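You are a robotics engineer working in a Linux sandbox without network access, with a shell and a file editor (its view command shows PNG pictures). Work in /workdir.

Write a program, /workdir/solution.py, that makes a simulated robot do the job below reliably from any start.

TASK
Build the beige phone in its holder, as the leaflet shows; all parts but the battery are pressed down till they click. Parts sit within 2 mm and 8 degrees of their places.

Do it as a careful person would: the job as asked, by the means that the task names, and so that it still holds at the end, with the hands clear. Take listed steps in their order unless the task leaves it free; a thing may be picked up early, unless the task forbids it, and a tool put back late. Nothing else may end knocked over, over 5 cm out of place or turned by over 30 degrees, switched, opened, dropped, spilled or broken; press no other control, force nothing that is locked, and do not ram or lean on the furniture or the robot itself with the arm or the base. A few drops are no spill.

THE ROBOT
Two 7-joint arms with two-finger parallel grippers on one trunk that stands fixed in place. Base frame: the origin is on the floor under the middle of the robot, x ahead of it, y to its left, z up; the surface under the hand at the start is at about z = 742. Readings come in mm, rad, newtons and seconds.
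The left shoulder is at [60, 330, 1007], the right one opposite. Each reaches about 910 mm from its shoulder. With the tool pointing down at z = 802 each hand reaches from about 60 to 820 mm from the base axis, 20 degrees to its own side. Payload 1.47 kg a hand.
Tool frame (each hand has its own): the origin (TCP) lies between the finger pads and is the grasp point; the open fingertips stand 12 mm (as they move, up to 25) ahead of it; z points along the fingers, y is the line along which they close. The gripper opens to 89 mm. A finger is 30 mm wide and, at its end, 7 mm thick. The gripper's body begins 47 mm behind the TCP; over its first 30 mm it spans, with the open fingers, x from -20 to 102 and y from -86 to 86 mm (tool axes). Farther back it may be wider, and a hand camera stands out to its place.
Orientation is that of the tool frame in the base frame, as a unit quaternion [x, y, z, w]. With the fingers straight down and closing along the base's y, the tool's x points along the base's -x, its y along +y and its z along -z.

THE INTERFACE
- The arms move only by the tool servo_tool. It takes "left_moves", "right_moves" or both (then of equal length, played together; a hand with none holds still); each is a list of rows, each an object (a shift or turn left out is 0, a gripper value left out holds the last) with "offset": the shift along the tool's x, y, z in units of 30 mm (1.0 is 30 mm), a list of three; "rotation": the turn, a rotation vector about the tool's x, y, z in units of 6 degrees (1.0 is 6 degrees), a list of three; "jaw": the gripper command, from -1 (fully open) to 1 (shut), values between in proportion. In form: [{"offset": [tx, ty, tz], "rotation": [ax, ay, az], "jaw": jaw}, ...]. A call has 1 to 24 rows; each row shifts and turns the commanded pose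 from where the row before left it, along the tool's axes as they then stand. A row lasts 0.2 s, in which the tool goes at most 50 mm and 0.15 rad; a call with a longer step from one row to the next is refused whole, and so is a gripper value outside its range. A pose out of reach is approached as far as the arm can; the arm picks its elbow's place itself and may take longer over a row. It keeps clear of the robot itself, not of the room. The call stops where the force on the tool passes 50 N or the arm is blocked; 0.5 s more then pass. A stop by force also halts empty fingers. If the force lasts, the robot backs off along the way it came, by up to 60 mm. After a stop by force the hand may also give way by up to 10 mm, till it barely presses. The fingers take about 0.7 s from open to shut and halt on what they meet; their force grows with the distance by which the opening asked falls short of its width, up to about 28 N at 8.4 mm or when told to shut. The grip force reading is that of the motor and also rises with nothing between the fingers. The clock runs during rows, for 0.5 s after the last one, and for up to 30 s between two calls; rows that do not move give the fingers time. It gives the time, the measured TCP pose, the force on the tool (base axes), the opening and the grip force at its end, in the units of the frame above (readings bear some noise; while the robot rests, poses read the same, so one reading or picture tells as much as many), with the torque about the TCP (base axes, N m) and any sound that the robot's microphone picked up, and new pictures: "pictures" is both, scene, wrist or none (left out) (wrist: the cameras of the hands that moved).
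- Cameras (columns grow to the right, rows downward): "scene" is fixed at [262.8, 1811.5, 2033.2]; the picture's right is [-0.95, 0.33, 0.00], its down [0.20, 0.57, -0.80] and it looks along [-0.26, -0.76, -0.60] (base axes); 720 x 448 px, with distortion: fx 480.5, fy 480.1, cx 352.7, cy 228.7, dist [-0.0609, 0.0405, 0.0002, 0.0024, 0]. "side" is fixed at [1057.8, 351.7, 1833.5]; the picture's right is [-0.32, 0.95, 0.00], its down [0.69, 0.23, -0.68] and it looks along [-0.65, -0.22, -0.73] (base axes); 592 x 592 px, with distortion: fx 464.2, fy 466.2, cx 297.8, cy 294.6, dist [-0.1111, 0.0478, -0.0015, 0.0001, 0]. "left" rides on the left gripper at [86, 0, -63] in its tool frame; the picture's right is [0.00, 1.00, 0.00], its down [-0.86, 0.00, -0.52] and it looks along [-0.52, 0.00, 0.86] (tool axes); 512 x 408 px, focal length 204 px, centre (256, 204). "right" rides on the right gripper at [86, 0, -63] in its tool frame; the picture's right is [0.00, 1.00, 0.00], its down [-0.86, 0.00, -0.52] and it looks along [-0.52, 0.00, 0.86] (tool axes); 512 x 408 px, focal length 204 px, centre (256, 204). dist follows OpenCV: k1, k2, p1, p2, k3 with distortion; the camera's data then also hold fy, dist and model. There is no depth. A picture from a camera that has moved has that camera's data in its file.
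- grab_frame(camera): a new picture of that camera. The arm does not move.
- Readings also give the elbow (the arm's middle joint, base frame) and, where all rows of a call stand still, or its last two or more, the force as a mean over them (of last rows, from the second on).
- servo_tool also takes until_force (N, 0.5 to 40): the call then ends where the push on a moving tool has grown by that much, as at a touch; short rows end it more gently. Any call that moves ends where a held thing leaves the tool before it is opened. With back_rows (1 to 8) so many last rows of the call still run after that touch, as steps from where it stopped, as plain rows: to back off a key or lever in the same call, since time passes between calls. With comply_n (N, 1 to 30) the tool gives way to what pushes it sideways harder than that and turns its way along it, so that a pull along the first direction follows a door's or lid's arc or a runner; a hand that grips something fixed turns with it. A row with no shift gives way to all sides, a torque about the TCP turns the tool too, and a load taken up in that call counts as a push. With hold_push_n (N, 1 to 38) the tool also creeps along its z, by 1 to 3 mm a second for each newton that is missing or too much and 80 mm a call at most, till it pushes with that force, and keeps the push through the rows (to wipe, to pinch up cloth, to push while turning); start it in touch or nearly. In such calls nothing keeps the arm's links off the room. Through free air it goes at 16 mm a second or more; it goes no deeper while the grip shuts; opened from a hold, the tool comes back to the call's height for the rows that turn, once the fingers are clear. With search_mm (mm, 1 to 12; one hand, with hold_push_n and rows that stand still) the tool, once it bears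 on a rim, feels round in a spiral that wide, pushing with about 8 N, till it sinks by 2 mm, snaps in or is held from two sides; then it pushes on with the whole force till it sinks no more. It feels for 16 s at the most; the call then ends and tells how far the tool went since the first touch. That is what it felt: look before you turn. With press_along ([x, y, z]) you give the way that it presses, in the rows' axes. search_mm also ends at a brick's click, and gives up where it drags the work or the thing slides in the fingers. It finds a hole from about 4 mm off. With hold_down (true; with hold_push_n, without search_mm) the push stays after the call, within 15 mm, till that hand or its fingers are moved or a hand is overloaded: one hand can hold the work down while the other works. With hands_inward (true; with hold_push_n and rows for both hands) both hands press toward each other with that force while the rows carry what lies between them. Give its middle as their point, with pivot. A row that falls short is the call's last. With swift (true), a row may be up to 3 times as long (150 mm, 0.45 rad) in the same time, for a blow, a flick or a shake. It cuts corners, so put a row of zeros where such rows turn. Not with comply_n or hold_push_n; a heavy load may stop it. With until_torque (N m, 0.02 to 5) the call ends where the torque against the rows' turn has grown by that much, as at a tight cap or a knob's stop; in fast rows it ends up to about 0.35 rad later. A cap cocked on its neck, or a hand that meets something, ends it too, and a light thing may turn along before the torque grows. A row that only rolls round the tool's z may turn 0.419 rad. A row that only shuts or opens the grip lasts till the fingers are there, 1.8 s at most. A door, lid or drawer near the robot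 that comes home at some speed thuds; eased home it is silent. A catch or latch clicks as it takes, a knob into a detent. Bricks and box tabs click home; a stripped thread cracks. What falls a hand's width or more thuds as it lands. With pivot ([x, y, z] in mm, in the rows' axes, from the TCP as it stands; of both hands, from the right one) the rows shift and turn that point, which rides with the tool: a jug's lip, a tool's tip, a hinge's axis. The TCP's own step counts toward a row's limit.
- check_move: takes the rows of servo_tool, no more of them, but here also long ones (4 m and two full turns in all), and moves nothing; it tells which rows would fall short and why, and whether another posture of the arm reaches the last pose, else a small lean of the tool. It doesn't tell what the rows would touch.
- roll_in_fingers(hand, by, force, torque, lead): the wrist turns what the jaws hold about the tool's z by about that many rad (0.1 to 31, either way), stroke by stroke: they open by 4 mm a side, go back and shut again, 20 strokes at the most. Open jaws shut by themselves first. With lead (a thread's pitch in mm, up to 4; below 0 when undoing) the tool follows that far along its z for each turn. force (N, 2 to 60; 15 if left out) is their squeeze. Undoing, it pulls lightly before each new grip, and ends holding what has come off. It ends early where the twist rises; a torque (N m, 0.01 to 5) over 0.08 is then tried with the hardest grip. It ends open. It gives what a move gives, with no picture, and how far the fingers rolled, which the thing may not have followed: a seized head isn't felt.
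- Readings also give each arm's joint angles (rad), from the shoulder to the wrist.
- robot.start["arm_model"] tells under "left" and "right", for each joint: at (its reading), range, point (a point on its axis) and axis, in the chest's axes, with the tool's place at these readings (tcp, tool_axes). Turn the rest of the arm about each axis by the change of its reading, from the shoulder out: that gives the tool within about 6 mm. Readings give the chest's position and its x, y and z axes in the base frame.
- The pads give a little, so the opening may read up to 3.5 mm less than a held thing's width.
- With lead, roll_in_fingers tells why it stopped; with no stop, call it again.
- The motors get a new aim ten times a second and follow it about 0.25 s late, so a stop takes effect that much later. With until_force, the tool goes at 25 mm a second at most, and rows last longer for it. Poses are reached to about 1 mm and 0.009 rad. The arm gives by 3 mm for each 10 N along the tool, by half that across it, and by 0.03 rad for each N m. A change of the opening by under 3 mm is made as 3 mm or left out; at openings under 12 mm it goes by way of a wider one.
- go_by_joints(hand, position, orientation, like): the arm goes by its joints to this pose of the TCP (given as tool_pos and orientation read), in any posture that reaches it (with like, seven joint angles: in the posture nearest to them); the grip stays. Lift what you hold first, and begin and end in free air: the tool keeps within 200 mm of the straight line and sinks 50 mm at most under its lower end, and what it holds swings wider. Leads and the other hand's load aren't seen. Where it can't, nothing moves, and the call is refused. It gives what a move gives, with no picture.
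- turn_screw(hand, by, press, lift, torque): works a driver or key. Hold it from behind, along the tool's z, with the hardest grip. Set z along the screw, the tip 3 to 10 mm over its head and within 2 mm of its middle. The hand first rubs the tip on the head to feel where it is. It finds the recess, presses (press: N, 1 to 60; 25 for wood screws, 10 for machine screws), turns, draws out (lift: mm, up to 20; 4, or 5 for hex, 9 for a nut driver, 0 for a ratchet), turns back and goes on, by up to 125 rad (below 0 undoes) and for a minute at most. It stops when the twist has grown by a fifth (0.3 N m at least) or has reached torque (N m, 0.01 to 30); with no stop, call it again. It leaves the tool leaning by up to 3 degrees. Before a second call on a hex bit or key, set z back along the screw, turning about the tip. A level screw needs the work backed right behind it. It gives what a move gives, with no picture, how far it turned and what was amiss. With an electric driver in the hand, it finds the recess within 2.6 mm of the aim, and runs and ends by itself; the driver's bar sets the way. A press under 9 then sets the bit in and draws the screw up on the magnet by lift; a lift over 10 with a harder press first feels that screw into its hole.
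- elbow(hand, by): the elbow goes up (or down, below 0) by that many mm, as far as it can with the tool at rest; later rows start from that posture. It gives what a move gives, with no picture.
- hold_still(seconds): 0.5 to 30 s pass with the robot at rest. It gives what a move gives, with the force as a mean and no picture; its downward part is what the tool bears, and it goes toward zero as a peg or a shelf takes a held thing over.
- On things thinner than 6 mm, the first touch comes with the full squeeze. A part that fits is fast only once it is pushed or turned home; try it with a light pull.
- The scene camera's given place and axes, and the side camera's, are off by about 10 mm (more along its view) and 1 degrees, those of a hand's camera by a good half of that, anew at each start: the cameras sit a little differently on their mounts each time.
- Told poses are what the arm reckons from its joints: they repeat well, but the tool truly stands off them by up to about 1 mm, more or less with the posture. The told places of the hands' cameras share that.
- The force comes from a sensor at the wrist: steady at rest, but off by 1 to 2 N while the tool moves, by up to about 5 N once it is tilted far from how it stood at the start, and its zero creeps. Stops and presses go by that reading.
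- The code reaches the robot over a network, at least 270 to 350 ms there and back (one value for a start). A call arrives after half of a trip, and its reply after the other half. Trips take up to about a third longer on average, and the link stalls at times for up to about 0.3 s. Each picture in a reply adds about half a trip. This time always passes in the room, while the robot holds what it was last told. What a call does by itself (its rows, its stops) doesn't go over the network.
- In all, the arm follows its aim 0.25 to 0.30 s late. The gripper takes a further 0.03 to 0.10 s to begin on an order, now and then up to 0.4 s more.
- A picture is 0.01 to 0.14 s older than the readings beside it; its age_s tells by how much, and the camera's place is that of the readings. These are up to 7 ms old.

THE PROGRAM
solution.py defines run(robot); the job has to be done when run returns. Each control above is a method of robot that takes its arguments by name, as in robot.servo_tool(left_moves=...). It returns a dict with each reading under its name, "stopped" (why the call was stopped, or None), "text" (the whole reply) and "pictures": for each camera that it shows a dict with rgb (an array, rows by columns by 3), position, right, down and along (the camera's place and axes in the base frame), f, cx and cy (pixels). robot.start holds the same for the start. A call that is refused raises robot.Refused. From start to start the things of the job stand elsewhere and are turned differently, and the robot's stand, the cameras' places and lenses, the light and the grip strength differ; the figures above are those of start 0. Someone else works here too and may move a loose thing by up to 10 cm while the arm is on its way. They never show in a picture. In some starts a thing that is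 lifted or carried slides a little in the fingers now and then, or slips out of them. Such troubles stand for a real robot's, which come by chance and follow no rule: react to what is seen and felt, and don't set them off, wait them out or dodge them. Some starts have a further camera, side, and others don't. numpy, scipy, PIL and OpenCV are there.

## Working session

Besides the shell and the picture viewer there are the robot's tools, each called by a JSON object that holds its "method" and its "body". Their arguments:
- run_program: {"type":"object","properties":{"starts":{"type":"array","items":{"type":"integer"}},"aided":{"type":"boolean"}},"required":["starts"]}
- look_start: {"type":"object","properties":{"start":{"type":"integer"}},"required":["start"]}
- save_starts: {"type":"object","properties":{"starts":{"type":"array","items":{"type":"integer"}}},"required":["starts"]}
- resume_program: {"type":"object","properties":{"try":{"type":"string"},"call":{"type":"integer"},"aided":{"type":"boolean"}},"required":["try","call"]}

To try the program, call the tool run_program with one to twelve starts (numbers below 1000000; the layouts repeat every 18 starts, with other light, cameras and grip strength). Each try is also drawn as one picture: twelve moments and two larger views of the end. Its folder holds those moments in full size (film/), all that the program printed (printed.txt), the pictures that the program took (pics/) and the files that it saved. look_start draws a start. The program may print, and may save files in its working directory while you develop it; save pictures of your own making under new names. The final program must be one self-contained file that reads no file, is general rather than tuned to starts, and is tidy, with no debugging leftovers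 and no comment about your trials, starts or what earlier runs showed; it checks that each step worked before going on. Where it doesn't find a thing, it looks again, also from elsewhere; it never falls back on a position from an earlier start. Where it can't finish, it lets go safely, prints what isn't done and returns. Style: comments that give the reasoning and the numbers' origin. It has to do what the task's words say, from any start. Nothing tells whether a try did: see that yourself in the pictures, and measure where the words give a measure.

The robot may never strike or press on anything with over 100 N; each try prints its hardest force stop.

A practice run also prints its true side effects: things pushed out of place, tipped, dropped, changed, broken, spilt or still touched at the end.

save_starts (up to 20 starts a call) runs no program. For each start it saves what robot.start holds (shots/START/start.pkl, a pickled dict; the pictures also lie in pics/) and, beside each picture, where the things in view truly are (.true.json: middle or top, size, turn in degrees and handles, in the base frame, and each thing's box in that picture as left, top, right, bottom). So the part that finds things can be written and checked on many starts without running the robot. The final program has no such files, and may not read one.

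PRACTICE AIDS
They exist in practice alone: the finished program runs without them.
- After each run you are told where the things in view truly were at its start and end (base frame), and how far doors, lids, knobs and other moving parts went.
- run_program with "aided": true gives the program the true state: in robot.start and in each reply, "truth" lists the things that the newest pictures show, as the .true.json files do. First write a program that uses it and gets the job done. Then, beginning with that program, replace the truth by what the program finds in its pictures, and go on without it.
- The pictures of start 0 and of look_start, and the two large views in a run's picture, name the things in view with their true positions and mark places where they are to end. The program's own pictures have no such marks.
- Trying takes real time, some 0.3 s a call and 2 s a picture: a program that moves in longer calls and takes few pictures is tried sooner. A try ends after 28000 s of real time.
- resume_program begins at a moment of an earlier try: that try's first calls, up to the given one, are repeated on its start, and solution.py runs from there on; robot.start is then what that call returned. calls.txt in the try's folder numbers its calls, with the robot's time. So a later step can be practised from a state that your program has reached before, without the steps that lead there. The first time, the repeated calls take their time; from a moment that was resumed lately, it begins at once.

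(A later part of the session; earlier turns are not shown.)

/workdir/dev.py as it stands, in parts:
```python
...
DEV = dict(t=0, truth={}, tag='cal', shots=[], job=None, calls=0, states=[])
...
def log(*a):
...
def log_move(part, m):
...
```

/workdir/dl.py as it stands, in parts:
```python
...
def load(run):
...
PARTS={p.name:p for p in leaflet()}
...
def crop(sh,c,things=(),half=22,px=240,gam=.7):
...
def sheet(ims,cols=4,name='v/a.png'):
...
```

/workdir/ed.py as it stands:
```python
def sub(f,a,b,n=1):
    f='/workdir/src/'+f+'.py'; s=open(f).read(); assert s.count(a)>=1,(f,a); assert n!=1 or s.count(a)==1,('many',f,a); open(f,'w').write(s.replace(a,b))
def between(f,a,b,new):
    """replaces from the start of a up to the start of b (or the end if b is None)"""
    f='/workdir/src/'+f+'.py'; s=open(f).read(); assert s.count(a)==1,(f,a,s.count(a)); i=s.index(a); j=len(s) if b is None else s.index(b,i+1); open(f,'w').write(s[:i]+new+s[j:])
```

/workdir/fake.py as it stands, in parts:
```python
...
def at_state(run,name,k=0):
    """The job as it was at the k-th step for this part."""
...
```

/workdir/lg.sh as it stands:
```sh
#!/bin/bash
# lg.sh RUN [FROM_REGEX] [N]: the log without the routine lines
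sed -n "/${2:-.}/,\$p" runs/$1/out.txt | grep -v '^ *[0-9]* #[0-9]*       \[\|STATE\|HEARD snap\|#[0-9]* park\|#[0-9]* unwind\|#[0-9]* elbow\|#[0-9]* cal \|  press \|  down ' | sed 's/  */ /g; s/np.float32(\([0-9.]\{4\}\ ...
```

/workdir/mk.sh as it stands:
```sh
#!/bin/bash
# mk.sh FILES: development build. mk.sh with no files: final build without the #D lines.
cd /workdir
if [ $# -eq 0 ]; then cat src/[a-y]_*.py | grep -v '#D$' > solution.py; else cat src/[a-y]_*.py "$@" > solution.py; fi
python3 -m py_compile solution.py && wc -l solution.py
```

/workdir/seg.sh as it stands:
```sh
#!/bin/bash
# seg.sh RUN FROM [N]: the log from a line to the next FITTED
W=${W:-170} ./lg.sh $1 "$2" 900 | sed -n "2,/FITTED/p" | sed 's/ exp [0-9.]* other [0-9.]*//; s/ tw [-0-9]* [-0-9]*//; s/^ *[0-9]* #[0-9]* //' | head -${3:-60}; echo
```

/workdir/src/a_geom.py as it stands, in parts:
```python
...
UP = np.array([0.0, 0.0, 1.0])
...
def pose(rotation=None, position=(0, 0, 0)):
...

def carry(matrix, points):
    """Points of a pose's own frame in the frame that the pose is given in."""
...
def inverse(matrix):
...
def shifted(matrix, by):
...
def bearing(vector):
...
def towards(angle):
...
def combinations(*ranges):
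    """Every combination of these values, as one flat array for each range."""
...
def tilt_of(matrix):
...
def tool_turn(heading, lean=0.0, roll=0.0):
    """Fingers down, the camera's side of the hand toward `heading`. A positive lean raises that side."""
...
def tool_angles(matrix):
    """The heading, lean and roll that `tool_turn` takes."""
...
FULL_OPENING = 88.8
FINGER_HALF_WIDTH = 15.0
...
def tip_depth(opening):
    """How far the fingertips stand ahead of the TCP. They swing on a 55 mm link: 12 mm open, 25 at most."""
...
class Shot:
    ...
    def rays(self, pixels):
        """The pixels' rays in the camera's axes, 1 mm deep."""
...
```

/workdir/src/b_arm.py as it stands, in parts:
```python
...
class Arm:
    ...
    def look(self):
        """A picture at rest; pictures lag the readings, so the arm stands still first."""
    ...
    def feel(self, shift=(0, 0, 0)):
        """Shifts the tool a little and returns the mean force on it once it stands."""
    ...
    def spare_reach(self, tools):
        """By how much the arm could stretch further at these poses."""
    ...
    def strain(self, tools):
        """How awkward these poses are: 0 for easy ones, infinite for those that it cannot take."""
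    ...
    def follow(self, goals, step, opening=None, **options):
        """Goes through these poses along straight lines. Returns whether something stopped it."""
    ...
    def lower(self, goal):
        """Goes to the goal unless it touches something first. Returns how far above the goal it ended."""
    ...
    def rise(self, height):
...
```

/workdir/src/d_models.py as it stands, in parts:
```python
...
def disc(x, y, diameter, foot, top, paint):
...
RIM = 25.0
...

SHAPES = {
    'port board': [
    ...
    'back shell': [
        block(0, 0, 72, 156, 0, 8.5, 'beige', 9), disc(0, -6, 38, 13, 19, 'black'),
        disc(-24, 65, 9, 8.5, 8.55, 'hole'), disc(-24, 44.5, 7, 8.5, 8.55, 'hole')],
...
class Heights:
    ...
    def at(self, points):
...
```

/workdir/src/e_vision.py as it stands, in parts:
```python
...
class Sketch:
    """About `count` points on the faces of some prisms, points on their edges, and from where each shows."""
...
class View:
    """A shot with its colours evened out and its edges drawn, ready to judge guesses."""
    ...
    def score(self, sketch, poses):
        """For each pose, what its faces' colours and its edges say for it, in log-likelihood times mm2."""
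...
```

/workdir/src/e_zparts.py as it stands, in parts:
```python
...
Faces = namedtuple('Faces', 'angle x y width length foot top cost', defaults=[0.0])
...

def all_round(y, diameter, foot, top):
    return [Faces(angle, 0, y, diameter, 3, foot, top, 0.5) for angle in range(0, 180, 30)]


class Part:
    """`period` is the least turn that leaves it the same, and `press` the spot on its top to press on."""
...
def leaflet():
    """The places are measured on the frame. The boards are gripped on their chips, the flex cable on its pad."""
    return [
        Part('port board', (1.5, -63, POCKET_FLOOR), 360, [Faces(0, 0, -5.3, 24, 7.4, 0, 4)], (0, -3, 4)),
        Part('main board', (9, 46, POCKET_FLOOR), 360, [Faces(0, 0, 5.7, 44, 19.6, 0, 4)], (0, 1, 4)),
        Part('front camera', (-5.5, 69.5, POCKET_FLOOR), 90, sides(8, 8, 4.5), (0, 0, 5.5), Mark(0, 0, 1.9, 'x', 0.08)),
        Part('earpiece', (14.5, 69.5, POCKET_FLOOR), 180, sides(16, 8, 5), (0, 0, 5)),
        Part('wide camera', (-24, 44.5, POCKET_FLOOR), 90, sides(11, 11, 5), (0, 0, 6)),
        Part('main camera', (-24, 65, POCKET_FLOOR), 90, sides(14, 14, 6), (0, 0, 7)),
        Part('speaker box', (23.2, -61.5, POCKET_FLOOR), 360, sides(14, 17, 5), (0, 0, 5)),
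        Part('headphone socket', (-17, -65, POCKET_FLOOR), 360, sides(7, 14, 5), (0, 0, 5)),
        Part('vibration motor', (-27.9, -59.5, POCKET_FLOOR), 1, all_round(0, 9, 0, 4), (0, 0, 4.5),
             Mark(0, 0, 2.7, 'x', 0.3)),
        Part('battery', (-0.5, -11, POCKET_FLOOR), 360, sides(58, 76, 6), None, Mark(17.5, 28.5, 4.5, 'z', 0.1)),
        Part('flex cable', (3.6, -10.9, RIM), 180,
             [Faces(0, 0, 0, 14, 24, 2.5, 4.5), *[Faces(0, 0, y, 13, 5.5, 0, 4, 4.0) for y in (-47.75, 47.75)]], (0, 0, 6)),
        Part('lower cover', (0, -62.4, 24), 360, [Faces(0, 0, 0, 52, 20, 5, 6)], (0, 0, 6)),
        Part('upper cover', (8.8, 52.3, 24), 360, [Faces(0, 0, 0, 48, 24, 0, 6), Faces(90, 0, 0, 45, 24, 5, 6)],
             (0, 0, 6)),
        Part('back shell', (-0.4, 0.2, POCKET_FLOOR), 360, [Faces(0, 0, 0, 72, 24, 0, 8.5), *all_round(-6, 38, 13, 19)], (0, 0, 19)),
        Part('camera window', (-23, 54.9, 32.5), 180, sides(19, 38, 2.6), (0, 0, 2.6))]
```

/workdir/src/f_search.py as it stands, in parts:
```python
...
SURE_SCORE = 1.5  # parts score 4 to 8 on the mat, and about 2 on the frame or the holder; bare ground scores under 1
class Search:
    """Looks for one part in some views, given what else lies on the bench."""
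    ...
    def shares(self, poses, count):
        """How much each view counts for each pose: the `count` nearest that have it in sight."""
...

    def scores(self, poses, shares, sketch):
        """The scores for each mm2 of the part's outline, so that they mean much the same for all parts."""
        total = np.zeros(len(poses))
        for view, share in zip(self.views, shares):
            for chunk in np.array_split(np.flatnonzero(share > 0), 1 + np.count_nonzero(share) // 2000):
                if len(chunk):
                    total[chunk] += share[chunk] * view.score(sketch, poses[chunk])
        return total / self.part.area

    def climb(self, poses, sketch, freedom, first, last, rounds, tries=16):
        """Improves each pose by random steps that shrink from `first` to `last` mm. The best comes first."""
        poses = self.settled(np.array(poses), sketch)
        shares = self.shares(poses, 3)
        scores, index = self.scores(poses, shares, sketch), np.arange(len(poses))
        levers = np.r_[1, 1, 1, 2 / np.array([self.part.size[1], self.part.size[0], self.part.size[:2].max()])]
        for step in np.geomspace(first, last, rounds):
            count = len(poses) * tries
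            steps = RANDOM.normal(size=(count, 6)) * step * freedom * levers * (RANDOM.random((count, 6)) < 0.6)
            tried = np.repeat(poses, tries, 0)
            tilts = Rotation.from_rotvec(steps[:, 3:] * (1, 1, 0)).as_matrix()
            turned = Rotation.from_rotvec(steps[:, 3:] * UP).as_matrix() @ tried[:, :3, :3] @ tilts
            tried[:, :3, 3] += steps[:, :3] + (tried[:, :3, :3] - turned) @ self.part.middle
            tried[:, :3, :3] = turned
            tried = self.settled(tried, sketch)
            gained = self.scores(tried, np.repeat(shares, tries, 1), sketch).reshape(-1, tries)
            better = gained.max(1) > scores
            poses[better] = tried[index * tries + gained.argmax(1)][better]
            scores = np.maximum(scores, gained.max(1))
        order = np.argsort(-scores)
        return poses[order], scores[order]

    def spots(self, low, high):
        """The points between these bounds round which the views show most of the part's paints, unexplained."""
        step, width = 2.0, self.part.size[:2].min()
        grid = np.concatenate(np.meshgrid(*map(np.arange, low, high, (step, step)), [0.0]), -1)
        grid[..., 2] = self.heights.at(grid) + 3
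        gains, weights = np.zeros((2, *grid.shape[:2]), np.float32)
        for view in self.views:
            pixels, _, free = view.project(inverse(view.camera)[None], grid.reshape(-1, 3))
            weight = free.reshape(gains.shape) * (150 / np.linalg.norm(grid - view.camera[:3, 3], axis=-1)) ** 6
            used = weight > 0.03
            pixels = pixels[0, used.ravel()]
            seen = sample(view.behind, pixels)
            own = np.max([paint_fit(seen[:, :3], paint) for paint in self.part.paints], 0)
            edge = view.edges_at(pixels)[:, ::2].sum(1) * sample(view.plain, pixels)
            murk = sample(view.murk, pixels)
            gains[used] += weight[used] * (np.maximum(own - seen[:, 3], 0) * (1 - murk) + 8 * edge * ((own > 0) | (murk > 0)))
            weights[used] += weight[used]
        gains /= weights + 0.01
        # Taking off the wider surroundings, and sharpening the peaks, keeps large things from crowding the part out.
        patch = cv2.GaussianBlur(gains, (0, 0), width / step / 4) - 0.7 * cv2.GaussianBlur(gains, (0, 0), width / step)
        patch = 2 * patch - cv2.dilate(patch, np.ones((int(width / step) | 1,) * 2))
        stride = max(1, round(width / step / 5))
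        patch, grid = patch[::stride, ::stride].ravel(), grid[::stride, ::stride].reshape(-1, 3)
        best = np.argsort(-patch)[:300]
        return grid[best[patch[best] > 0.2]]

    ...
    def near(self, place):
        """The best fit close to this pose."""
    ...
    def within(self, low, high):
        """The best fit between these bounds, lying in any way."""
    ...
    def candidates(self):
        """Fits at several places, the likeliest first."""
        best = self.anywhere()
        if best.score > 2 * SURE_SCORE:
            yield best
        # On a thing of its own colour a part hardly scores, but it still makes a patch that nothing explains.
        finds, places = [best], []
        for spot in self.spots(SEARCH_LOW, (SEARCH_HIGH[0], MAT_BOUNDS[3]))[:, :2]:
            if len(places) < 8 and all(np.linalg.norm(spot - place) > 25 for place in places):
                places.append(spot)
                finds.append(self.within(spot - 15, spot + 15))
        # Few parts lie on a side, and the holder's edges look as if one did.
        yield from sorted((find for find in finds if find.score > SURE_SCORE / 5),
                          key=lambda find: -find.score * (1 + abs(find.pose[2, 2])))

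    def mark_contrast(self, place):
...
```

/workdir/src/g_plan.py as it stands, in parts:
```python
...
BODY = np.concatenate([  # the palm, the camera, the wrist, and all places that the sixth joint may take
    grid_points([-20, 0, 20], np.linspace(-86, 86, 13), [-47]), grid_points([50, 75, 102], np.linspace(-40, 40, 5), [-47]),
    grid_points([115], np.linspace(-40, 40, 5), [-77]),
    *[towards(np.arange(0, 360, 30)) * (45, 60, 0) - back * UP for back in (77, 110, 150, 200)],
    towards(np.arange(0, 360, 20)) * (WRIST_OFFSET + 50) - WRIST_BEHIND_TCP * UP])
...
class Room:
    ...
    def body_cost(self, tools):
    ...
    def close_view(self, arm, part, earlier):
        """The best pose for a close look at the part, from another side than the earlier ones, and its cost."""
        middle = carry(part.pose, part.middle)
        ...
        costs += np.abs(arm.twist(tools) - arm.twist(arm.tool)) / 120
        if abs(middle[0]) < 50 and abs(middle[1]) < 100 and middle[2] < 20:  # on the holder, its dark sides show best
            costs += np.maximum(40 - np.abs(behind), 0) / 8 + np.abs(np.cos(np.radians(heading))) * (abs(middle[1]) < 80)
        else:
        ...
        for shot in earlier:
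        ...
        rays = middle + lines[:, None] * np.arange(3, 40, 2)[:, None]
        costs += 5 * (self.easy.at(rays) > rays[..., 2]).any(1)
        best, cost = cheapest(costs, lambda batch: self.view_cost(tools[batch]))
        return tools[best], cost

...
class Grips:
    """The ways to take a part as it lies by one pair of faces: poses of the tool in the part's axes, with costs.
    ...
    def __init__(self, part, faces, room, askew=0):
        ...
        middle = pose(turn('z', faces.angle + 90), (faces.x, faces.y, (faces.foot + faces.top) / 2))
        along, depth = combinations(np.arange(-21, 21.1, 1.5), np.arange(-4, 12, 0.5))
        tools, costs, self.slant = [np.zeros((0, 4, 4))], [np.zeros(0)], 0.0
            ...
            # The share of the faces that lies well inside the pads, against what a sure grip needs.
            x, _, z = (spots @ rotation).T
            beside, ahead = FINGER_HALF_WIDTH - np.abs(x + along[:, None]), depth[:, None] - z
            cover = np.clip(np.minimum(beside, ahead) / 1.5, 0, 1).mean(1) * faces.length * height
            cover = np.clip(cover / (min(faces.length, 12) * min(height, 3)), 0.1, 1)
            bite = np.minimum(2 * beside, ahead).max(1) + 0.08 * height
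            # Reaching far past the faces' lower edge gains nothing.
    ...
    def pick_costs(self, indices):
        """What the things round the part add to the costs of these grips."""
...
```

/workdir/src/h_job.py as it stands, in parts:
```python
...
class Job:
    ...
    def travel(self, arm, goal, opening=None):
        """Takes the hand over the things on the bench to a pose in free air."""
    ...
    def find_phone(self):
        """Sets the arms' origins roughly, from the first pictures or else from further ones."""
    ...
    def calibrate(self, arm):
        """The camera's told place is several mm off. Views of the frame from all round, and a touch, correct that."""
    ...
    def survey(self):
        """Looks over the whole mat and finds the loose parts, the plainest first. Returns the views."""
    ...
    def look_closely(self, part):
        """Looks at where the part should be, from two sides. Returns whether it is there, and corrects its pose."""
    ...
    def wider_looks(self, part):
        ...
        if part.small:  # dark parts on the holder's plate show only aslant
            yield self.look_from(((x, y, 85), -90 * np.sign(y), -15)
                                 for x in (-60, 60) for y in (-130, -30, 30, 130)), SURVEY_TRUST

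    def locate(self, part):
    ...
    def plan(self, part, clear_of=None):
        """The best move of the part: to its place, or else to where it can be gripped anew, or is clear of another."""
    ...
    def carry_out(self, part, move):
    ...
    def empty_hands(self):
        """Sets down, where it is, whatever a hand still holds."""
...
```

View /workdir/v/a.png

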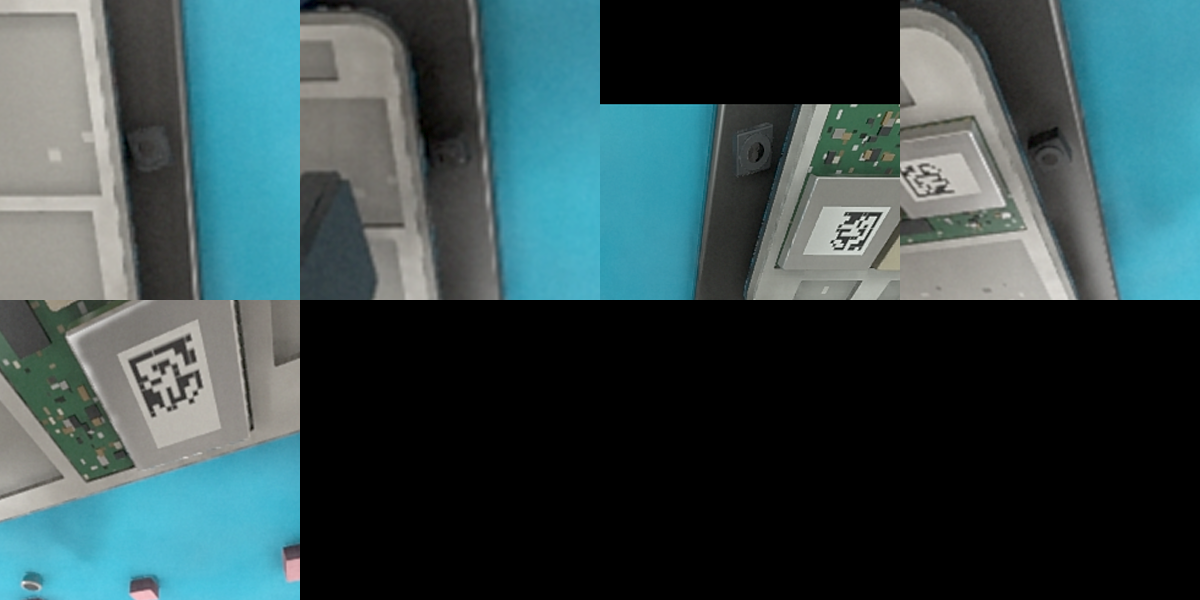

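```bash
cd /workdir; export OMP_NUM_THREADS=1 OPENBLAS_NUM_THREADS=1; python3 - <<'E'
from ed import *
between('f_search',"    def scores(self","    def climb(",'''    def raw_scores(self, poses, shares, sketch):
        total = np.zeros(len(poses))
        for view, share in zip(self.views, shares):
            for chunk in np.array_split(np.flatnonzero(share > 0), 1 + np.count_nonzero(share) // 2000):
                if len(chunk):
                    total[chunk] += share[chunk] * view.score(sketch, poses[chunk])
        return total

    def scores(self, poses, shares, sketch):
        """The scores for each mm2 of the part's outline, so that they mean much the same for all parts."""
        total = self.raw_scores(poses, shares, sketch)
        middles = poses[:, :3, :3] @ self.part.middle + poses[:, :3, 3]
        # On the holder's plate, what would score as well a little further along is only the holder's own edges.
        on = on_plate(middles) & self.part.small
        along = np.eye(3)[(np.abs(middles[on, 1]) < 80).astype(int)] * (self.part.size.max() + 3)
        beside = [self.raw_scores(shifted(poses[on], way * along), shares[:, on], sketch) for way in (-1, 1)]
        total[on] -= np.maximum(np.mean(beside, 0), 0)
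        return total / self.part.area

''')
sub('f_search',"""        gains /= weights + 0.01
""","""        gains /= weights + 0.01
        line = np.ones((1, int(self.part.size.max() / step + 7) | 1))  # what is much longer than the part is not the part
        gains -= np.maximum(*(cv2.morphologyEx(gains, cv2.MORPH_OPEN, each) for each in (line, line.T)))
""")
sub('d_models',"""SHAPES = {""","""
def on_plate(points):
    \"\"\"Whether these points lie on the holder's plate, below the frame.\"\"\"
    return (np.abs(points) < (50, 100, RIM - 5)).all(-1)


SHAPES = {""")
sub('g_plan',"if abs(middle[0]) < 50 and abs(middle[1]) < 100 and middle[2] < 20:  # on the holder, its dark sides show best","if on_plate(middle):  # there its dark sides show best")
sub('g_plan',"costs += 5 * (self.easy.at(rays) > rays[..., 2]).any(1)","costs += 2.5 * (self.easy.at(rays) > rays[..., 2]).sum(1)")
sub('h_job',"-90 * np.sign(y), -15)","90 * np.sign(y), -15)")
E
./mk.sh dev.py; cat > t41.py <<'E'
from dl import *
import resource,time
for run,name,ts in (('022_start25','front camera',((0,187),(470,556),(621,681),(1603,1686),(1919,2001))),('021_start6','vibration motor',((1110,1211),)),('021_start10','vibration motor',((1084,1192),(1230,1291)))):
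  S=load(run)
  for t0,t1 in ts:
    sv=[s for s in S if t0<s.t<t1 and s.tag=='survey']
    views=[View(s) for s in sv]
    nxt=[s for s in S if s.t>t1][0]
    things=[(PARTS[n].prisms,P) for n,P in nxt.poses.items() if P is not None and n!=name]
    part=PARTS[name]; t=time.time()
    se=Search(part,views,things)
    print(run,len(views),*[f"{f.pose[:3,3].round()} t{tilt_of(f.pose):.0f} {f.score:.2f};" for f in se.candidates()],round(time.time()-t))
    del views,se
  # close pairs
  cl=[s for s in S if s.tag==name]; out=[]
  for a,b in zip(cl[::2],cl[1::2]):
    P=a.poses[name]
    if a.t>2190: break
    things=[(PARTS[n].prisms,Q) for n,Q in a.poses.items() if Q is not None and n!=name]
    se=Search(part,[View(a),View(b)],things); m=P[:2,3]; e=se.near(P); o=se.within(m-25,m+25)
    out.append(f"{m.round()} {e.score:.1f}/{o.score:.1f}")
  print(*out,sep='; ')
E
python3 t41.py
```

```text
2041 solution.py
022_start25 20 [-156. -208.    4.] t180 0.51; [-41. -72.  12.] t90 0.77; [-41. -72.  12.] t90 0.77; [-19.  87.  12.] t90 0.77; 9
022_start25 20 [39. 40.  8.] t0 1.44; [-41. -74.  12.] t90 0.81; [40. 48.  8.] t0 0.36; 9
022_start25 8 [38. 40.  8.] t0 1.83; [-155. -207.    5.] t136 1.99; [-44. -74.  13.] t63 1.06; [-41. -66.  12.] t90 0.86; [-31.  41.  18.] t90 0.30; 5
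022_start25 20 [39. 40. 14.] t180 0.82; [-42. -71.  12.] t90 0.86; [-42. -71.  12.] t90 0.86; [-36. -63.  12.] t90 0.77; [  34. -161.    4.] t90 0.56; 11
022_start25 20 [-157. -208.    4.] t146 1.01; [40. 40. 16.] t180 0.79; [-42. -71.  12.] t90 0.84; [-42. -71.  12.] t90 0.84; [-21.  85.  12.] t90 0.71; 10
[-38.  16.] 0.3/0.3; [-37.  43.] 0.1/0.5; [-38. -27.] 0.1/-0.0; [-35. -71.] 0.3/0.4; [-37.  16.] 0.3/0.3; [-37. -56.] 0.4/0.4; [-19.  87.] 0.2/0.6; [-155. -208.] 0.0/0.0; [-48. -45.] 0.2/0.5; [-43. -68.] 0.3/0.5; [-41. -64.] 0.6/0.6; [-37. -35.] 0.8/0.8; [-38. -45.] 0.4/0.4; [-36. -19.] 0.3/0.5; [21. 82.] 0.2/0.3; [ 118. -128.] -2.0/-3.1; [ 31. -68.] 0.0/1.0; [-42. -71.] -0.0/0.8; [-37.  16.] 0.3/0.3; [47. 63.] 0.0/1.1; [-172. -174.] -1.5/-1.8; [-155. -208.] 0.0/0.1; [-48. -40.] 0.2/0.8; [-42. -41.] 0.1/0.8; [-37. -10.] 0.3/0.5; [-36. -77.] 0.0/0.5; [ 42. -66.] 0.2/0.2; [22. 82.] 0.1/0.3; [-156. -208.] 0.0/0.0; [-38.  27.] 0.2/0.2; [-36. -63.] 0.8/0.9; [-37.   6.] 0.4/0.5; [-155. -208.] 0.0/0.0; [-48. -47.] 0.6/0.5; [-46. -46.] 0.6/0.4; [-37. -13.] 0.3/0.4; [-20.  82.] 0.2/0.2; [-35. -78.] 0.0/0.7; [-32.  40.] 0.0/0.4; [-37. -58.] 0.1/0.5; [-42. -71.] 0.3/0.7; [-155. -208.] 0.0/0.0; [-47. -49.] 0.6/0.5; [-46. -47.] 0.7/0.4; [-37. -16.] 0.4/0.6; [20. 82.] 0.8/0.1; [-37. -60.] 0.0/0.7; [ 44. -68.] 0.2/0.9; [-37.  16.] 0.1/0.3; [-156. -207.] 0.0/0.0; [42. 57.] 0.0/0.8; [-155. -208.] 0.0/0.0; [ 43. -51.] 0.1/0.6; [ 39. -20.] 0.1/0.5; [-47. -37.] 0.0/0.1; [41. 41.] 0.8/1.8
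021_start6 20 [ -25. -168.   12.] t128 1.02; [-116. -150.    8.] t0 0.74; [-29.  95.  12.] t180 0.74; [-27.  81.  12.] t90 0.62; [-130.   12.    9.] t121 0.36; 7
[ -25. -154.] -0.7/-0.1; [-47. -46.] 0.0/0.3; [ -24. -154.] 0.0/0.4; [-47. -44.] 0.0/0.2; [ -24. -154.] -1.1/-0.1; [-47. -46.] 0.0/0.2
021_start10 20 [-36.  81.   8.] t0 2.35; [-36.  81.   8.] t0 2.33; [-254.   59.    1.] t44 0.65; 7
021_start10 8 [-36.  81.   8.] t0 1.11; [-36.  81.   8.] t0 1.11; [ -9. -52.  30.] t134 0.69; [ 142. -166.    7.] t90 0.48; 4
[-36.  81.] 1.4/1.4; [-36.  81.] 1.4/1.4; [-40. -76.] 0.1/0.5; [-36.  81.] 1.3/1.3; [-36.  81.] 1.5/1.4; [-48. -46.] 0.0/0.4; [-36.  81.] 1.4/1.4; [-36.  81.] 1.5/1.5; [-43. -41.] -0.0/0.1; [-36.  81.] 1.4/1.4; [-36.  81.] 1.5/1.5; [ 43. -39.] 0.1/0.2
```

```bash
cd /workdir; export OMP_NUM_THREADS=1 OPENBLAS_NUM_THREADS=1; python3 - <<'E'
from ed import *
sub('f_search',"""        total[on] -= np.maximum(np.mean(beside, 0), 0)
""","""        total[on] -= np.maximum(np.mean(beside, 0), 0)
        total[on] *= 0.5 + 0.5 * np.abs(poses[on, 2, 2])  # those edges look most like a part on its side
""")
sub('f_search',"""        # Few parts lie on a side, and the holder's edges look as if one did.
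        yield from sorted((find for find in finds if find.score > SURE_SCORE / 5),
                          key=lambda find: -find.score * (1 + abs(find.pose[2, 2])))
""","""        yield from sorted((find for find in finds if find.score > SURE_SCORE / 5),
                          key=lambda find: -find.score * (2 + find.pose[2, 2]))  # most parts lie upright
""")
sub('g_plan',"""        along, depth = combinations(np.arange(-21""","""        as_they_lie = inverse(self.pose @ middle) @ part.pose @ middle
        spots = np.array([carry(as_they_lie, spots + (0, side * faces.width / 2, 0)) for side in (-1, 1)])
        along, depth = combinations(np.arange(-21""")
sub('g_plan',"""            x, _, z = (spots @ rotation).T
            beside, ahead = FINGER_HALF_WIDTH - np.abs(x + along[:, None]), depth[:, None] - z
            cover = np.clip(np.minimum(beside, ahead) / 1.5, 0, 1).mean(1) * faces.length * height
""","""            x, _, z = np.moveaxis(spots @ rotation, -1, 0)
            beside, ahead = FINGER_HALF_WIDTH - np.abs(x + along[:, None, None]), depth[:, None, None] - z
            cover = np.clip(np.minimum(beside, ahead) / 1.5, 0, 1).mean(2).min(1) * faces.length * height
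""")
sub('g_plan',"bite = np.minimum(2 * beside, ahead).max(1) + 0.08","bite = np.minimum(2 * beside, ahead).max(2).min(1) + 0.08")
E
./mk.sh dev.py; cat > t45.py <<'E'
from fake import *
job,p=at_state('022_start20','lower cover')
m=job.plan(p); log_move(p,m)
arm=job.arms[0]
for lo in ([],[job.parts[13]]):
  room=job.room(p,*lo); g=Grips(p,p.grips[0],room)
  T=g.pose@g.tools; st=arm.strain(T); pk=g.pick_costs(np.arange(len(T))); an=tool_angles(T)
  for lean in (42,48,54,60):
    m=(an[1].round()==lean)&(np.abs(an[0]-103)<20)
    c=g.costs+st+np.minimum(pk,20); i=np.flatnonzero(m)[c[m].argmin()]
    W=carry(T[i],BODY); gap=W[:,2]-room.wide.at(W)
    print(lean,m.sum(),'grip',g.costs[i].round(1),'strain',st[i].round(1),'pick',pk[i].round(1),'spare',arm.spare_reach(T[i]).round(),carry(g.tools[i],(0,0,tip_depth(52))),gap.min(),BODY[gap.argmin()],W[gap.argmin()])
E
python3 t45.py
```

```text
2043 solution.py
     0 #0 direct inf detour 17.87
     0 #0 others [inf, inf, inf, inf, inf, inf]
     0 #0 MOVE lower cover left cost 17.87 w 52 pick [103.  54.   1.] put [-160.   42.   -0.] tw -17 95 tip [-0.  -9.6 12.8] goal [-200.  -95.    0.] 0
42 28 grip 3.2 strain 0.3 pick inf spare 5.0 [ -0. -17.   9.] -27.599588172633496 [  0.  -71.7 -47. ] [-295.    35.    62.4]
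48 32 grip 3.2 strain 0.5 pick inf spare 15.0 [ -0.  -17.2   9.9] -16.93961475666599 [ 20.  -71.7 -47. ] [-296.8   43.    73.1]
54 37 grip 7.5 strain 4.1 pick 2.0 spare 29.0 [-0.  -9.6 12.8] 15.94248373920422 [-45.   0. -77.] [-209.6  -15.1   34.6]
60 33 grip 5.0 strain 8.8 pick 0.7 spare 30.0 [ -0.  -11.6  13.2] 5.4654975945632565 [-45.   0. -77.] [-209.7  -14.9   24.2]
42 28 grip 3.2 strain 0.3 pick inf spare 5.0 [ -0. -17.   9.] -27.599588172633496 [  0.  -71.7 -47. ] [-295.    35.    62.4]
48 32 grip 3.2 strain 0.5 pick inf spare 15.0 [ -0.  -17.2   9.9] -16.93961475666599 [ 20.  -71.7 -47. ] [-296.8   43.    73.1]
54 37 grip 7.5 strain 4.1 pick 2.0 spare 29.0 [-0.  -9.6 12.8] 34.64248068744641 [-45.   0. -77.] [-209.6  -15.1   34.6]
60 33 grip 5.0 strain 8.8 pick 0.0 spare 30.0 [ -0.  -11.6  13.2] 24.165494542805444 [-45.   0. -77.] [-209.7  -14.9   24.2]
```

```bash
cd /workdir; cat > exp_drag.py <<'E'

def do(self):
    self.find_phone()
    arm = self.arms[0]; self.unparked = {arm, self.arms[1]}
    for a in self.arms: self.calibrate(a)
    self.survey()
    P = {p.name: p for p in self.parts}
    def state(p):
        arm.look(); t = DEV['truth'][p.name]
        return np.r_[carry(inverse(arm.origin), t['centre']), t['yaw'], t['tilt']]
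    for name, lean in (('camera window', 0), ('upper cover', 40), ('port board', 0), ('speaker box', 30), ('flex cable', 0)):
        p = P[name]
        if not self.look_closely(p): continue
        arm = self.busy
        spot = carry(p.pose, p.press); h = bearing(spot - arm.shoulder); R = tool_turn(h, lean)
        tool = pose(R, spot - R @ np.array([-15 if lean else 0, 0, tip_depth(0)]))
        if not np.isfinite(arm.strain(tool) + self.room(p).body_cost(tool[None])[0]): continue
        a = state(p)
        self.travel(arm, shifted(tool, 10 * UP), 0); idle = arm.feel()
        arm.lower(shifted(tool, -6 * UP)); f0 = arm.feel() - idle
        way = towards(bearing(-spot * (1, 1, 0) + (0, -120, 0))) * 15
        t0 = arm.tool
        arm.follow([shifted(t0, way)], 3); f1 = arm.feel() - idle; t1 = arm.tool
        arm.rise(15); self.travel(arm, shifted(arm.tool, 25 * UP), FULL_OPENING)
        b = state(p)
        log('DRAG', name, lean, 'hand', (t1 - t0)[:3, 3], 'part', b - a, 'force', f0, f1)
        p.pose = shifted(p.pose, way)
    p = P['lower cover']
    for _ in range(4):
        try:
            self.locate(p); m = self.plan(p)
            if m.to_place: break
            self.carry_out(p, m)
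        except Trouble as t: log('TROUBLE', t); self.empty_hands(); p.misses += 1
Job.do = do
E
./mk.sh dev.py exp_drag.py
```

```text
2078 solution.py
```

{"method": "run_program", "body": {"starts": [38], "aided": true}}

```text
start 38: the program ran to its end; ended at 421 s after 195 calls; force stops 0; side effects: none; picture: runs/023_start38/film.png
truly, at the start (base frame, mm): new battery middle [772.0, -35.0, 752.0], turned -136.0 degrees; new main board middle [460.0, -151.0, 751.0], turned -156.0 degrees; port board middle [645.0, -195.0, 744.0], turned -143.0 degrees; earpiece middle [576.0, -186.0, 745.0], turned -163.0 degrees; front camera middle [486.0, 14.0, 745.0], turned 70.0 degrees; main camera middle [372.0, -78.0, 746.0], turned 55.0 degrees; wide camera middle [448.0, -214.0, 745.0], turned -15.0 degrees; headphone socket middle [463.0, -46.0, 752.0], turned -135.0 degrees; speaker box middle [486.0, 74.0, 745.0], turned -135.0 degrees; flex cable middle [663.0, 36.0, 745.0], turned -138.0 degrees; upper cover middle [675.0, 255.0, 745.0], turned -71.0 degrees; lower cover middle [854.0, 54.0, 743.0], turned 58.0 degrees; back shell middle [772.0, 105.0, 751.0], turned -47.0 degrees; camera window middle [561.0, 83.0, 748.0], turned -169.0 degrees; leaflet middle [869.0, -208.0, 873.0], turned -135.0 degrees
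truly, at the end (base frame, mm): new battery middle [772.0, -35.0, 752.0], turned -136.0 degrees; new main board middle [460.0, -151.0, 751.0], turned -156.0 degrees; port board middle [645.0, -195.0, 744.0], turned -143.0 degrees; main camera middle [372.0, -78.0, 746.0], turned 55.0 degrees; wide camera middle [448.0, -214.0, 745.0], turned -15.0 degrees; speaker box middle [494.0, 71.0, 745.0], turned -134.0 degrees; flex cable middle [660.0, 36.0, 745.0], turned -138.0 degrees; upper cover middle [675.0, 254.0, 745.0], turned -71.0 degrees; lower cover middle [707.0, 155.0, 743.0], turned 155.0 degrees; back shell middle [772.0, 105.0, 751.0], turned -47.0 degrees; camera window middle [564.0, 64.0, 748.0], turned -168.0 degrees
left: ['port board', 'main board', 'front camera', 'earpiece', 'wide camera', 'main camera', 'speaker box', 'headphone socket', 'vibration motor', 'battery', 'flex cable', 'lower cover', 'upper cover', 'back shell', 'camera window'] 420
```

```bash
cd /workdir; grep "DRAG\|lower cover\|TROUBLE\|Error" runs/023_start38/out.txt | sed 's/  */ /g' | cut -c1-170
```

```text
 202 #96 survey lower cover [-233.3 81.7 -2.2] -167 t13 score 6.3 err [-0.9 0.9 0.7] yaw 0 true tilt 10 
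 246 #111 DRAG camera window 0 hand [13.2 7. 0.7] part [ 11.3 15.6 0. 1. -11. ] force [-0.4 -0.2 0.9] [-0.6 -0.6 3. ]
 274 #126 DRAG upper cover 40 hand [15.3 3.3 0.1] part [0.7 0.7 0. 0. 0. ] force [-0. -0.1 0.4] [-0.2 -0. -0. ]
 322 #147 DRAG speaker box 30 hand [-2.5 14.9 -0.1] part [-3.6 7.8 0. 1. 0. ] force [ 0. -0.2 0.2] [ 0. -0.1 0. ]
 353 #162 DRAG flex cable 0 hand [ 11.3 -10.6 0.1] part [ 2.1 -2.1 0. 0. 0. ] force [ 0.1 -0. 0.2] [ 0. -0.1 0.1]
 362 #168 close lower cover [-233.9 81.3 -1.8] -166 t11 score 6.5 err [-1.5 0.5 1.1] yaw 1 true tilt 10 exp 6.5 other 6.5 mark 
 362 #168 MOVE lower cover left cost 17.69 w 52 pick [101. 59. 3.] put [-160. 48. -0.] tw -19 96 tip [ -0. -13.8 13.3] goal [-200. -95. 0.] 0
 386 #179 grip lower cover miss [ 0.2 -0. -0.2] width 52.1 / 52
 398 #185 down lower cover err [-1.4 -0.5 0.1] yaw -0 true tilt 4
 416 #194 close lower cover [-200.1 -95.4 -2.5] -70 t12 score 7.2 err [-0.3 -0.1 0.3] yaw -1 true tilt 10 exp 7.2 other 7.2 mark 
```

```bash
cd /workdir; sed -n '/FITTED upper/,/FITTED back/p' runs/022_start18/out.txt | grep -v "STATE\|elbow\|unwind\|park" | sed 's/  */ /g; s/ exp [0-9.]* other [0-9.]*//; s/^ *[0-9]* #[0-9]* //; s/\[ /[/g' | cut -c1-140 | awk '/^\[/{n++; if(n%3) next} {print}'; ./seg.sh 022_start24 "FITTED main cam"; ./seg.sh 022_start28 "FITTED battery"
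```

```text
FITTED upper cover err [-0. -0.6 -1. ] yaw -0 true tilt 0
close back shell [-190.1 18.3 -0.3] -180 t0 score 5.7 err [0.4 -0.4 0.2] yaw -0 true tilt 0 mark 
MOVE back shell left cost 0.5 w 38 pick [-150. 0. -0.] put [30. 0. -0.] tw 95 -68 tip [0. -6. 15.] goal [-0.4 0.2 25. ] 0
grip back shell miss [-0.7 0. -1.1] width 36.8 / 38
touch 2.4 off [-1.1 -0.3 2.4]
down back shell err [1. -2.1 -1.2] yaw -1 true tilt 3
close back shell [-1.5 0.8 25.4] 0 t0 score 5.4 err [0.9 -1.2 -2.2] yaw -1 true tilt 5 mark 
press back shell left cost 0.03 [0. 0. -0.] [0. 0. 24.5]
[0.1 0.1 4.9] [-0.4 -2. 6. ]
[0.4 -0.3 4.7] [0.3 -2.8 15.7]
[0.6 -0.8 4.3] [0.9 -3. 23.4]
[0.9 -1.1 4.2] [0.1 -1.8 32. ]
close back shell [-1.2 0. 24.7] 0 t0 score 5.3 err [1.9 -1.3 -2.8] yaw -1 true tilt 5 mark 
press back shell left cost 0.58 [0. 0. -0.] [0. 0. 24.5]
[0.5 0.5 4.8] [-0.3 -1.6 3.2]
[0.6 0.2 4.6] [0.6 -2.4 13.1]
[1. -0. 4.5] [0.2 -3.2 21.6]
[1.2 -0.4 4.4] [0.4 -2.5 29.3]
close back shell [-1.2 0.8 24.7] 0 t0 score 5.3 err [2. -0.5 -2.8] yaw -1 true tilt 5 mark 
MOVE back shell left cost 0.0 w 72 pick [90. 0. -0.] put [90. 0. -0.] tw -9 -8 tip [0. -0. 0.2] goal [-0.4 0.2 25. ] 0
grip back shell miss [-0.2 -0.5 0.4] width 73.0 / 72
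touch 0.2 off [-0. 0.5 0.2]
down back shell err [-0.1 -0.6 -2.3] yaw -1 true tilt 5
close back shell [-0.5 -1.1 24.7] 0 t0 score 4.4 err [-0.2 -2.3 0.2] yaw 0 true tilt 0 mark 
press back shell left cost 1.31 [75. 0. -0.] [0. 0. 24.5]
[-0.1 0.6 0.7] [0.3 -0.8 3. ]
[0.1 0.8 0.6] [0.2 -2. 12.5]
[0.2 0.7 0.5] [0.2 -3.2 20.5]
HEARD snap
FITTED back shell err [-0.1 -1.1 -0. ] yaw -0 true tilt 0
direct inf detour 4.57
close speaker box [23.1 -140.6 9.3] 51 t73 score -2.1 err [-57.9 -48.3 2.6] yaw 103 tt 90 exp -2.1 other -2.0
sought speaker box [82.9 -93. 6.7] 105 t90 score 3.5 err [0.6 -0.2 -0.2] yaw 156 tt 90 
close speaker box [84. -97.4 7.2] 107 t90 score 3.6 err [0.4 -1.2 -0.4] yaw 158 tt 90
direct inf detour 2.14
MOVE speaker box right cost 2.14 w 17 pick [106. -12. -0.] put [100. 66. -0.] tip [-3.2 0. 12.6] goal [70.1 -125.6 2.1] 12
grip speaker box miss [-0.3 -0.1 -0.3] width 17.2 / 17
touch 0.45 off [46.1 -64.3 -22.4]
close speaker box [69.9 -127.1 0.3] -80 t0 score 7.6 err [0.5 -1.5 -0.7] yaw 1 tt 0
MOVE speaker box right cost 0.19 w 17 pick [100. 0. -0.] put [180. 0. -0.] tip [7.5 -0. 1.] goal [23.2 -61.5 25.] 0
grip speaker box miss [0. -0.1 0.5] width 16.8 / 17
touch 0.2 off [0.3 0.8 0.2]
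close speaker box [23.1 -61.7 25.] 0 t0 score 2.6 err [0.2 -1.2 0.] yaw 0 tt 0
FITTED speaker box err [1. -1.7 -0.5] yaw 0 tt 0

direct 4.84 detour 7.17
close flex cable [-99.7 -11.1 3.2] 124 t0 score 4.9 err [-0.4 -0.8 0.] yaw -0 tt 0
direct 4.84 detour 7.32
MOVE flex cable right cost 4.84 w 13 pick [-146. 3. -0.] put [90. 3. -0.] tip [0. 55.3 0.9] goal [3.6 -10.9 26.8] 0
grip flex cable miss [-0.5 -1. 0.4] width 13.9 / 13
stray [-0. 1.7 0.]
stray [-0.8 -1.1 0.]
touch 1.09 off [0.3 -0.5 1.5]
close flex cable [4. -13.6 25.8] 1 t0 score 2.6 err [0.3 -0.7 -0.4] yaw 0 tt 0
direct 5.39 detour 8.32
MOVE flex cable right cost 5.39 w 13 pick [91. 18. -0.] put [90. 18. -0.] tip [0. 59.8 3.8] goal [3.6 -10.9 26.5] 0
grip flex cable miss [0.2 0.3 -0.6] width 13.9 / 13
touch -0.64 off [-0.1 0.1 -0.5]
close flex cable [3.3 -11. 25.8] 0 t0 score 2.5 err [-0.4 -1.1 -0.3] yaw 0 tt 0
FITTED flex cable err [-0.1 -1. -0.2] yaw -0 tt 0
```

```bash
cd /workdir; for d in runs/021_* runs/022_*; do grep "back shell" $d/out.txt | grep "MOVE\|grip\|  down\|close" | sed 's/  */ /g; s/\[ /[/g; s/^ *[0-9]* #[0-9]* //; s/back shell//; s/ exp.*//; s/ tw.*tip/ tip/; s/goal.*//; s/true tilt/tt/; s/cost [0-9.]*//; s/score [0-9.]*//; s/miss \[[^]]*\]//' | tail -4 | tr '\n' '|' | cut -c1-260; echo; done; for d in runs/021_* runs/022_*; do grep -B1 "HEARD snap" $d/out.txt | grep -v HEARD | grep "\] \[" | sed 's/.*\[//; s/\]//' | awk '{printf "%d ", $3}'; echo; done
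```

```text
MOVE  left  w 72 pick [-167. 6. -0.] put [90. 6. -0.] tip [-0. -0.1 5.2] |grip   width 72.0 / 72|down  err [0.1 0.8 0.2] yaw -0 tt 0|close  [-0.6 -0.2 24.7] 0 t0  err [-0.4 -0.4 0.5] yaw -0 tt 0|


MOVE  left  w 72 pick [41. -1. -8.] put [90. 0. -0.] tip [0. -0. 0.8] |grip   width 72.0 / 72|down  err [0.4 -0.3 2. ] yaw 0 tt 3|close  [-0.2 0.3 24.7] 0 t0  err [0.6 0.1 -0.1] yaw 0 tt 0|

MOVE  left  w 38 pick [151. 30. -0.] put [150. 30. -0.] tip [-4.9 -3.2 18.1] |grip   width 36.8 / 38|down  err [0.2 -2.2 -0.8] yaw -0 tt 1|close  [-0.8 0.5 24.7] 0 t0  err [0.1 -0.6 -0.3] yaw 0 tt 0|

MOVE  left  w 38 pick [111. 18. -0.] put [120. 18. -0.] tip [-0.2 -5.7 15. ] |grip   width 36.8 / 38|down  err [-1.7 -0.1 0.3] yaw -1 tt 0|close  [-0.1 -0.5 24.7] 1 t0  err [-0.7 -1.1 0.4] yaw -0 tt 0|



MOVE  left  w 38 pick [131. 36. -0.] put [150. 36. -0.] tip [-5.8 -2.7 19.6] |grip   width 37.2 / 38|down  err [-1.1 -1.8 -1.1] yaw 0 tt 4|close  [-0.4 0.1 24.7] 0 t0  err [-1. -0. 0.1] yaw -0 tt 0|

MOVE  left  w 72 pick [90. 0. -0.] put [90. 0. -0.] tip [0. -0. 0.2] |grip   width 73.0 / 72|down  err [-0.1 -0.6 -2.3] yaw -1 tt 5|close  [-0.5 -1.1 24.7] 0 t0  err [-0.2 -2.3 0.2] yaw 0 tt 0|

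Stopped because the fingers did not close on the lower cover as they should. Not fitted: lower cover, upper cover, , camera window|

MOVE  left  w 38 pick [-143. 0. -0.] put [30. 0. -0.] tip [0. -6. 10.5] |grip   width 37.6 / 38|down  err [1.8 -1.7 -0.1] yaw 0 tt 2|close  [-0.1 0.2 24.7] -1 t0  err [1.1 0. 0.3] yaw 0 tt 0|


close  [-235.6 25.2 -0.3] -13 t0  err [-0.3 0.1 0.8] yaw 0 tt 0|MOVE  left  w 38 pick [167. 12. -0.] put [180. 12. -0.] tip [2.7 -6. 14.4] |grip   width 37.2 / 38|close  [-0.6 -0.2 24.7] -1 t0  err [-0. -1. 0.8] yaw -1 tt 0|

MOVE  left  w 38 pick [-18. 0. -0.] put [180. 0. -0.] tip [0. -6. 14.] |grip   width 37.2 / 38|down  err [1.1 -2.2 -0.4] yaw -1 tt 1|close  [-0.4 0.4 24.7] 0 t0  err [0.2 -0.1 0.7] yaw 0 tt 0|

MOVE  left  w 72 pick [97. 18. -0.] put [90. 18. -0.] tip [-0. -4.9 4.8] |grip   width 72.0 / 72|down  err [0.2 -0.8 0.5] yaw 0 tt 0|close  [-0.4 0.7 24.7] 0 t0  err [0.7 -0.4 0.4] yaw -0 tt 0|

MOVE  left  w 72 pick [90. 0. -0.] put [90. 0. -0.] tip [-0. -1.5 2.8] |grip   width 72.0 / 72|down  err [0.2 -0.5 -0.1] yaw 0 tt 0|close  [-0.4 1. 24.7] 0 t0  err [-0.4 0.4 -0.1] yaw -0 tt 0|

9 14 14 13 11 13 16 15 13 10 17 17 20 13 
9 15 12 15 14 15 19 16 
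9 14 18 13 16 14 14 13 12 10 16 15 21 13 
8 13 17 14 15 15 15 15 14 10 18 18 21 14 
11 14 13 12 13 16 12 14 10 10 17 15 21 12 
13 10 15 14 14 14 15 16 

9 11 13 13 23 12 12 15 13 10 16 16 18 14 
10 14 16 16 15 16 13 13 11 11 16 16 20 14 
10 10 17 16 15 12 18 16 14 11 
10 13 16 15 14 13 16 14 12 11 17 17 22 14 
11 9 18 16 16 12 16 
10 10 17 16 14 15 12 12 13 11 16 18 21 14 
12 14 14 15 13 14 11 15 10 11 18 17 22 13 
9 11 15 16 14 14 16 16 10 11 18 18 21 14 
9 16 15 13 12 15 15 12 11 10 18 17 19 13 
```

```bash
cd /workdir; export OMP_NUM_THREADS=1 OPENBLAS_NUM_THREADS=1; cat > t47.py <<'E'
from dl import *
import itertools
part=PARTS['back shell']; data=[]
for run in ('022_start18','022_start28','021_start3','022_start30'):
    S=[s for s in load(run) if s.tag=='back shell'][:2]
    P=S[1].poses['back shell']
    things=[(PARTS[n].prisms,Q) for n,Q in S[0].poses.items() if Q is not None and n!='back shell']
    body=Part('back shell',(0,0,0),360,[],None); body.prisms=[SHAPES['back shell'][i] for i in (0,2,3)]
    se=Search(part,[View(s) for s in S],things); P=se.near(P).pose; data.append((se,P,S))
ims=[]
for se,P,S in data:
    res=[]
    for x,y,d,top in itertools.product((-1,0,1),(-9,-8,-7,-6,-5),(36,37,38,39),(17,19)):
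        sk=Sketch([disc(x,y,d,top-2,top,'black')],60)
        res.append((sum(v.score(sk,P[None])[0] for v in se.views),x,y,d,top))
    print(sorted(res)[-3:]); ims+=[crop(s,carry(P,(0,-6,19)),[(part.prisms,P)],half=45,px=300) for s in S]
sheet(ims[:4])
E
python3 t47.py
```

```text
[(np.float32(11499.566), 1, -7, 39, 17), (np.float32(11588.643), 0, -7, 39, 17), (np.float32(11815.472), 0, -8, 39, 17)]
[(np.float32(11299.463), 0, -6, 39, 17), (np.float32(11339.285), 0, -8, 39, 17), (np.float32(11362.039), 0, -7, 39, 17)]
[(np.float32(10569.921), 0, -8, 39, 17), (np.float32(10597.483), 1, -7, 39, 17), (np.float32(11002.137), 0, -7, 39, 17)]
[(np.float32(10625.338), 1, -7, 39, 17), (np.float32(10650.373), 0, -8, 39, 17), (np.float32(10667.068), 1, -8, 39, 17)]
```

View /workdir/v/a.png

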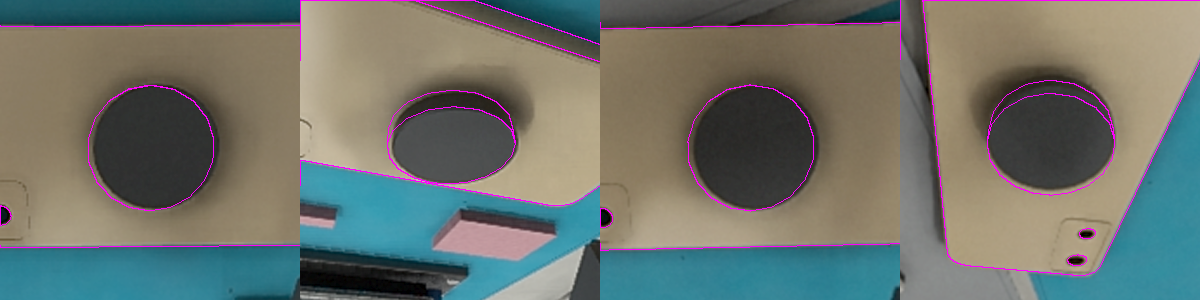

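```bash
cd /workdir; python3 - <<'E'
from ed import *
sub('d_models',"disc(0, -6, 38, 13, 19, 'black')","disc(0, -7.8, 37.5, 13, 18.5, 'black')")
sub('e_zparts',"*all_round(-6, 38, 13, 19)], (0, 0, 19))","*all_round(-7.8, 37.5, 13, 18.5, 1.5)], (0, 0, 18.5))")
sub('e_zparts',"""def all_round(y, diameter, foot, top):
    return [Faces(angle, 0, y, diameter, 3, foot, top, 0.5)""","""def all_round(y, diameter, foot, top, cost):
    return [Faces(angle, 0, y, diameter, 3, foot, top, cost)""")
sub('e_zparts',"all_round(0, 9, 0, 4)","all_round(0, 9, 0, 4, 0.5)")
E
./mk.sh dev.py
```

```text
2043 solution.py
```

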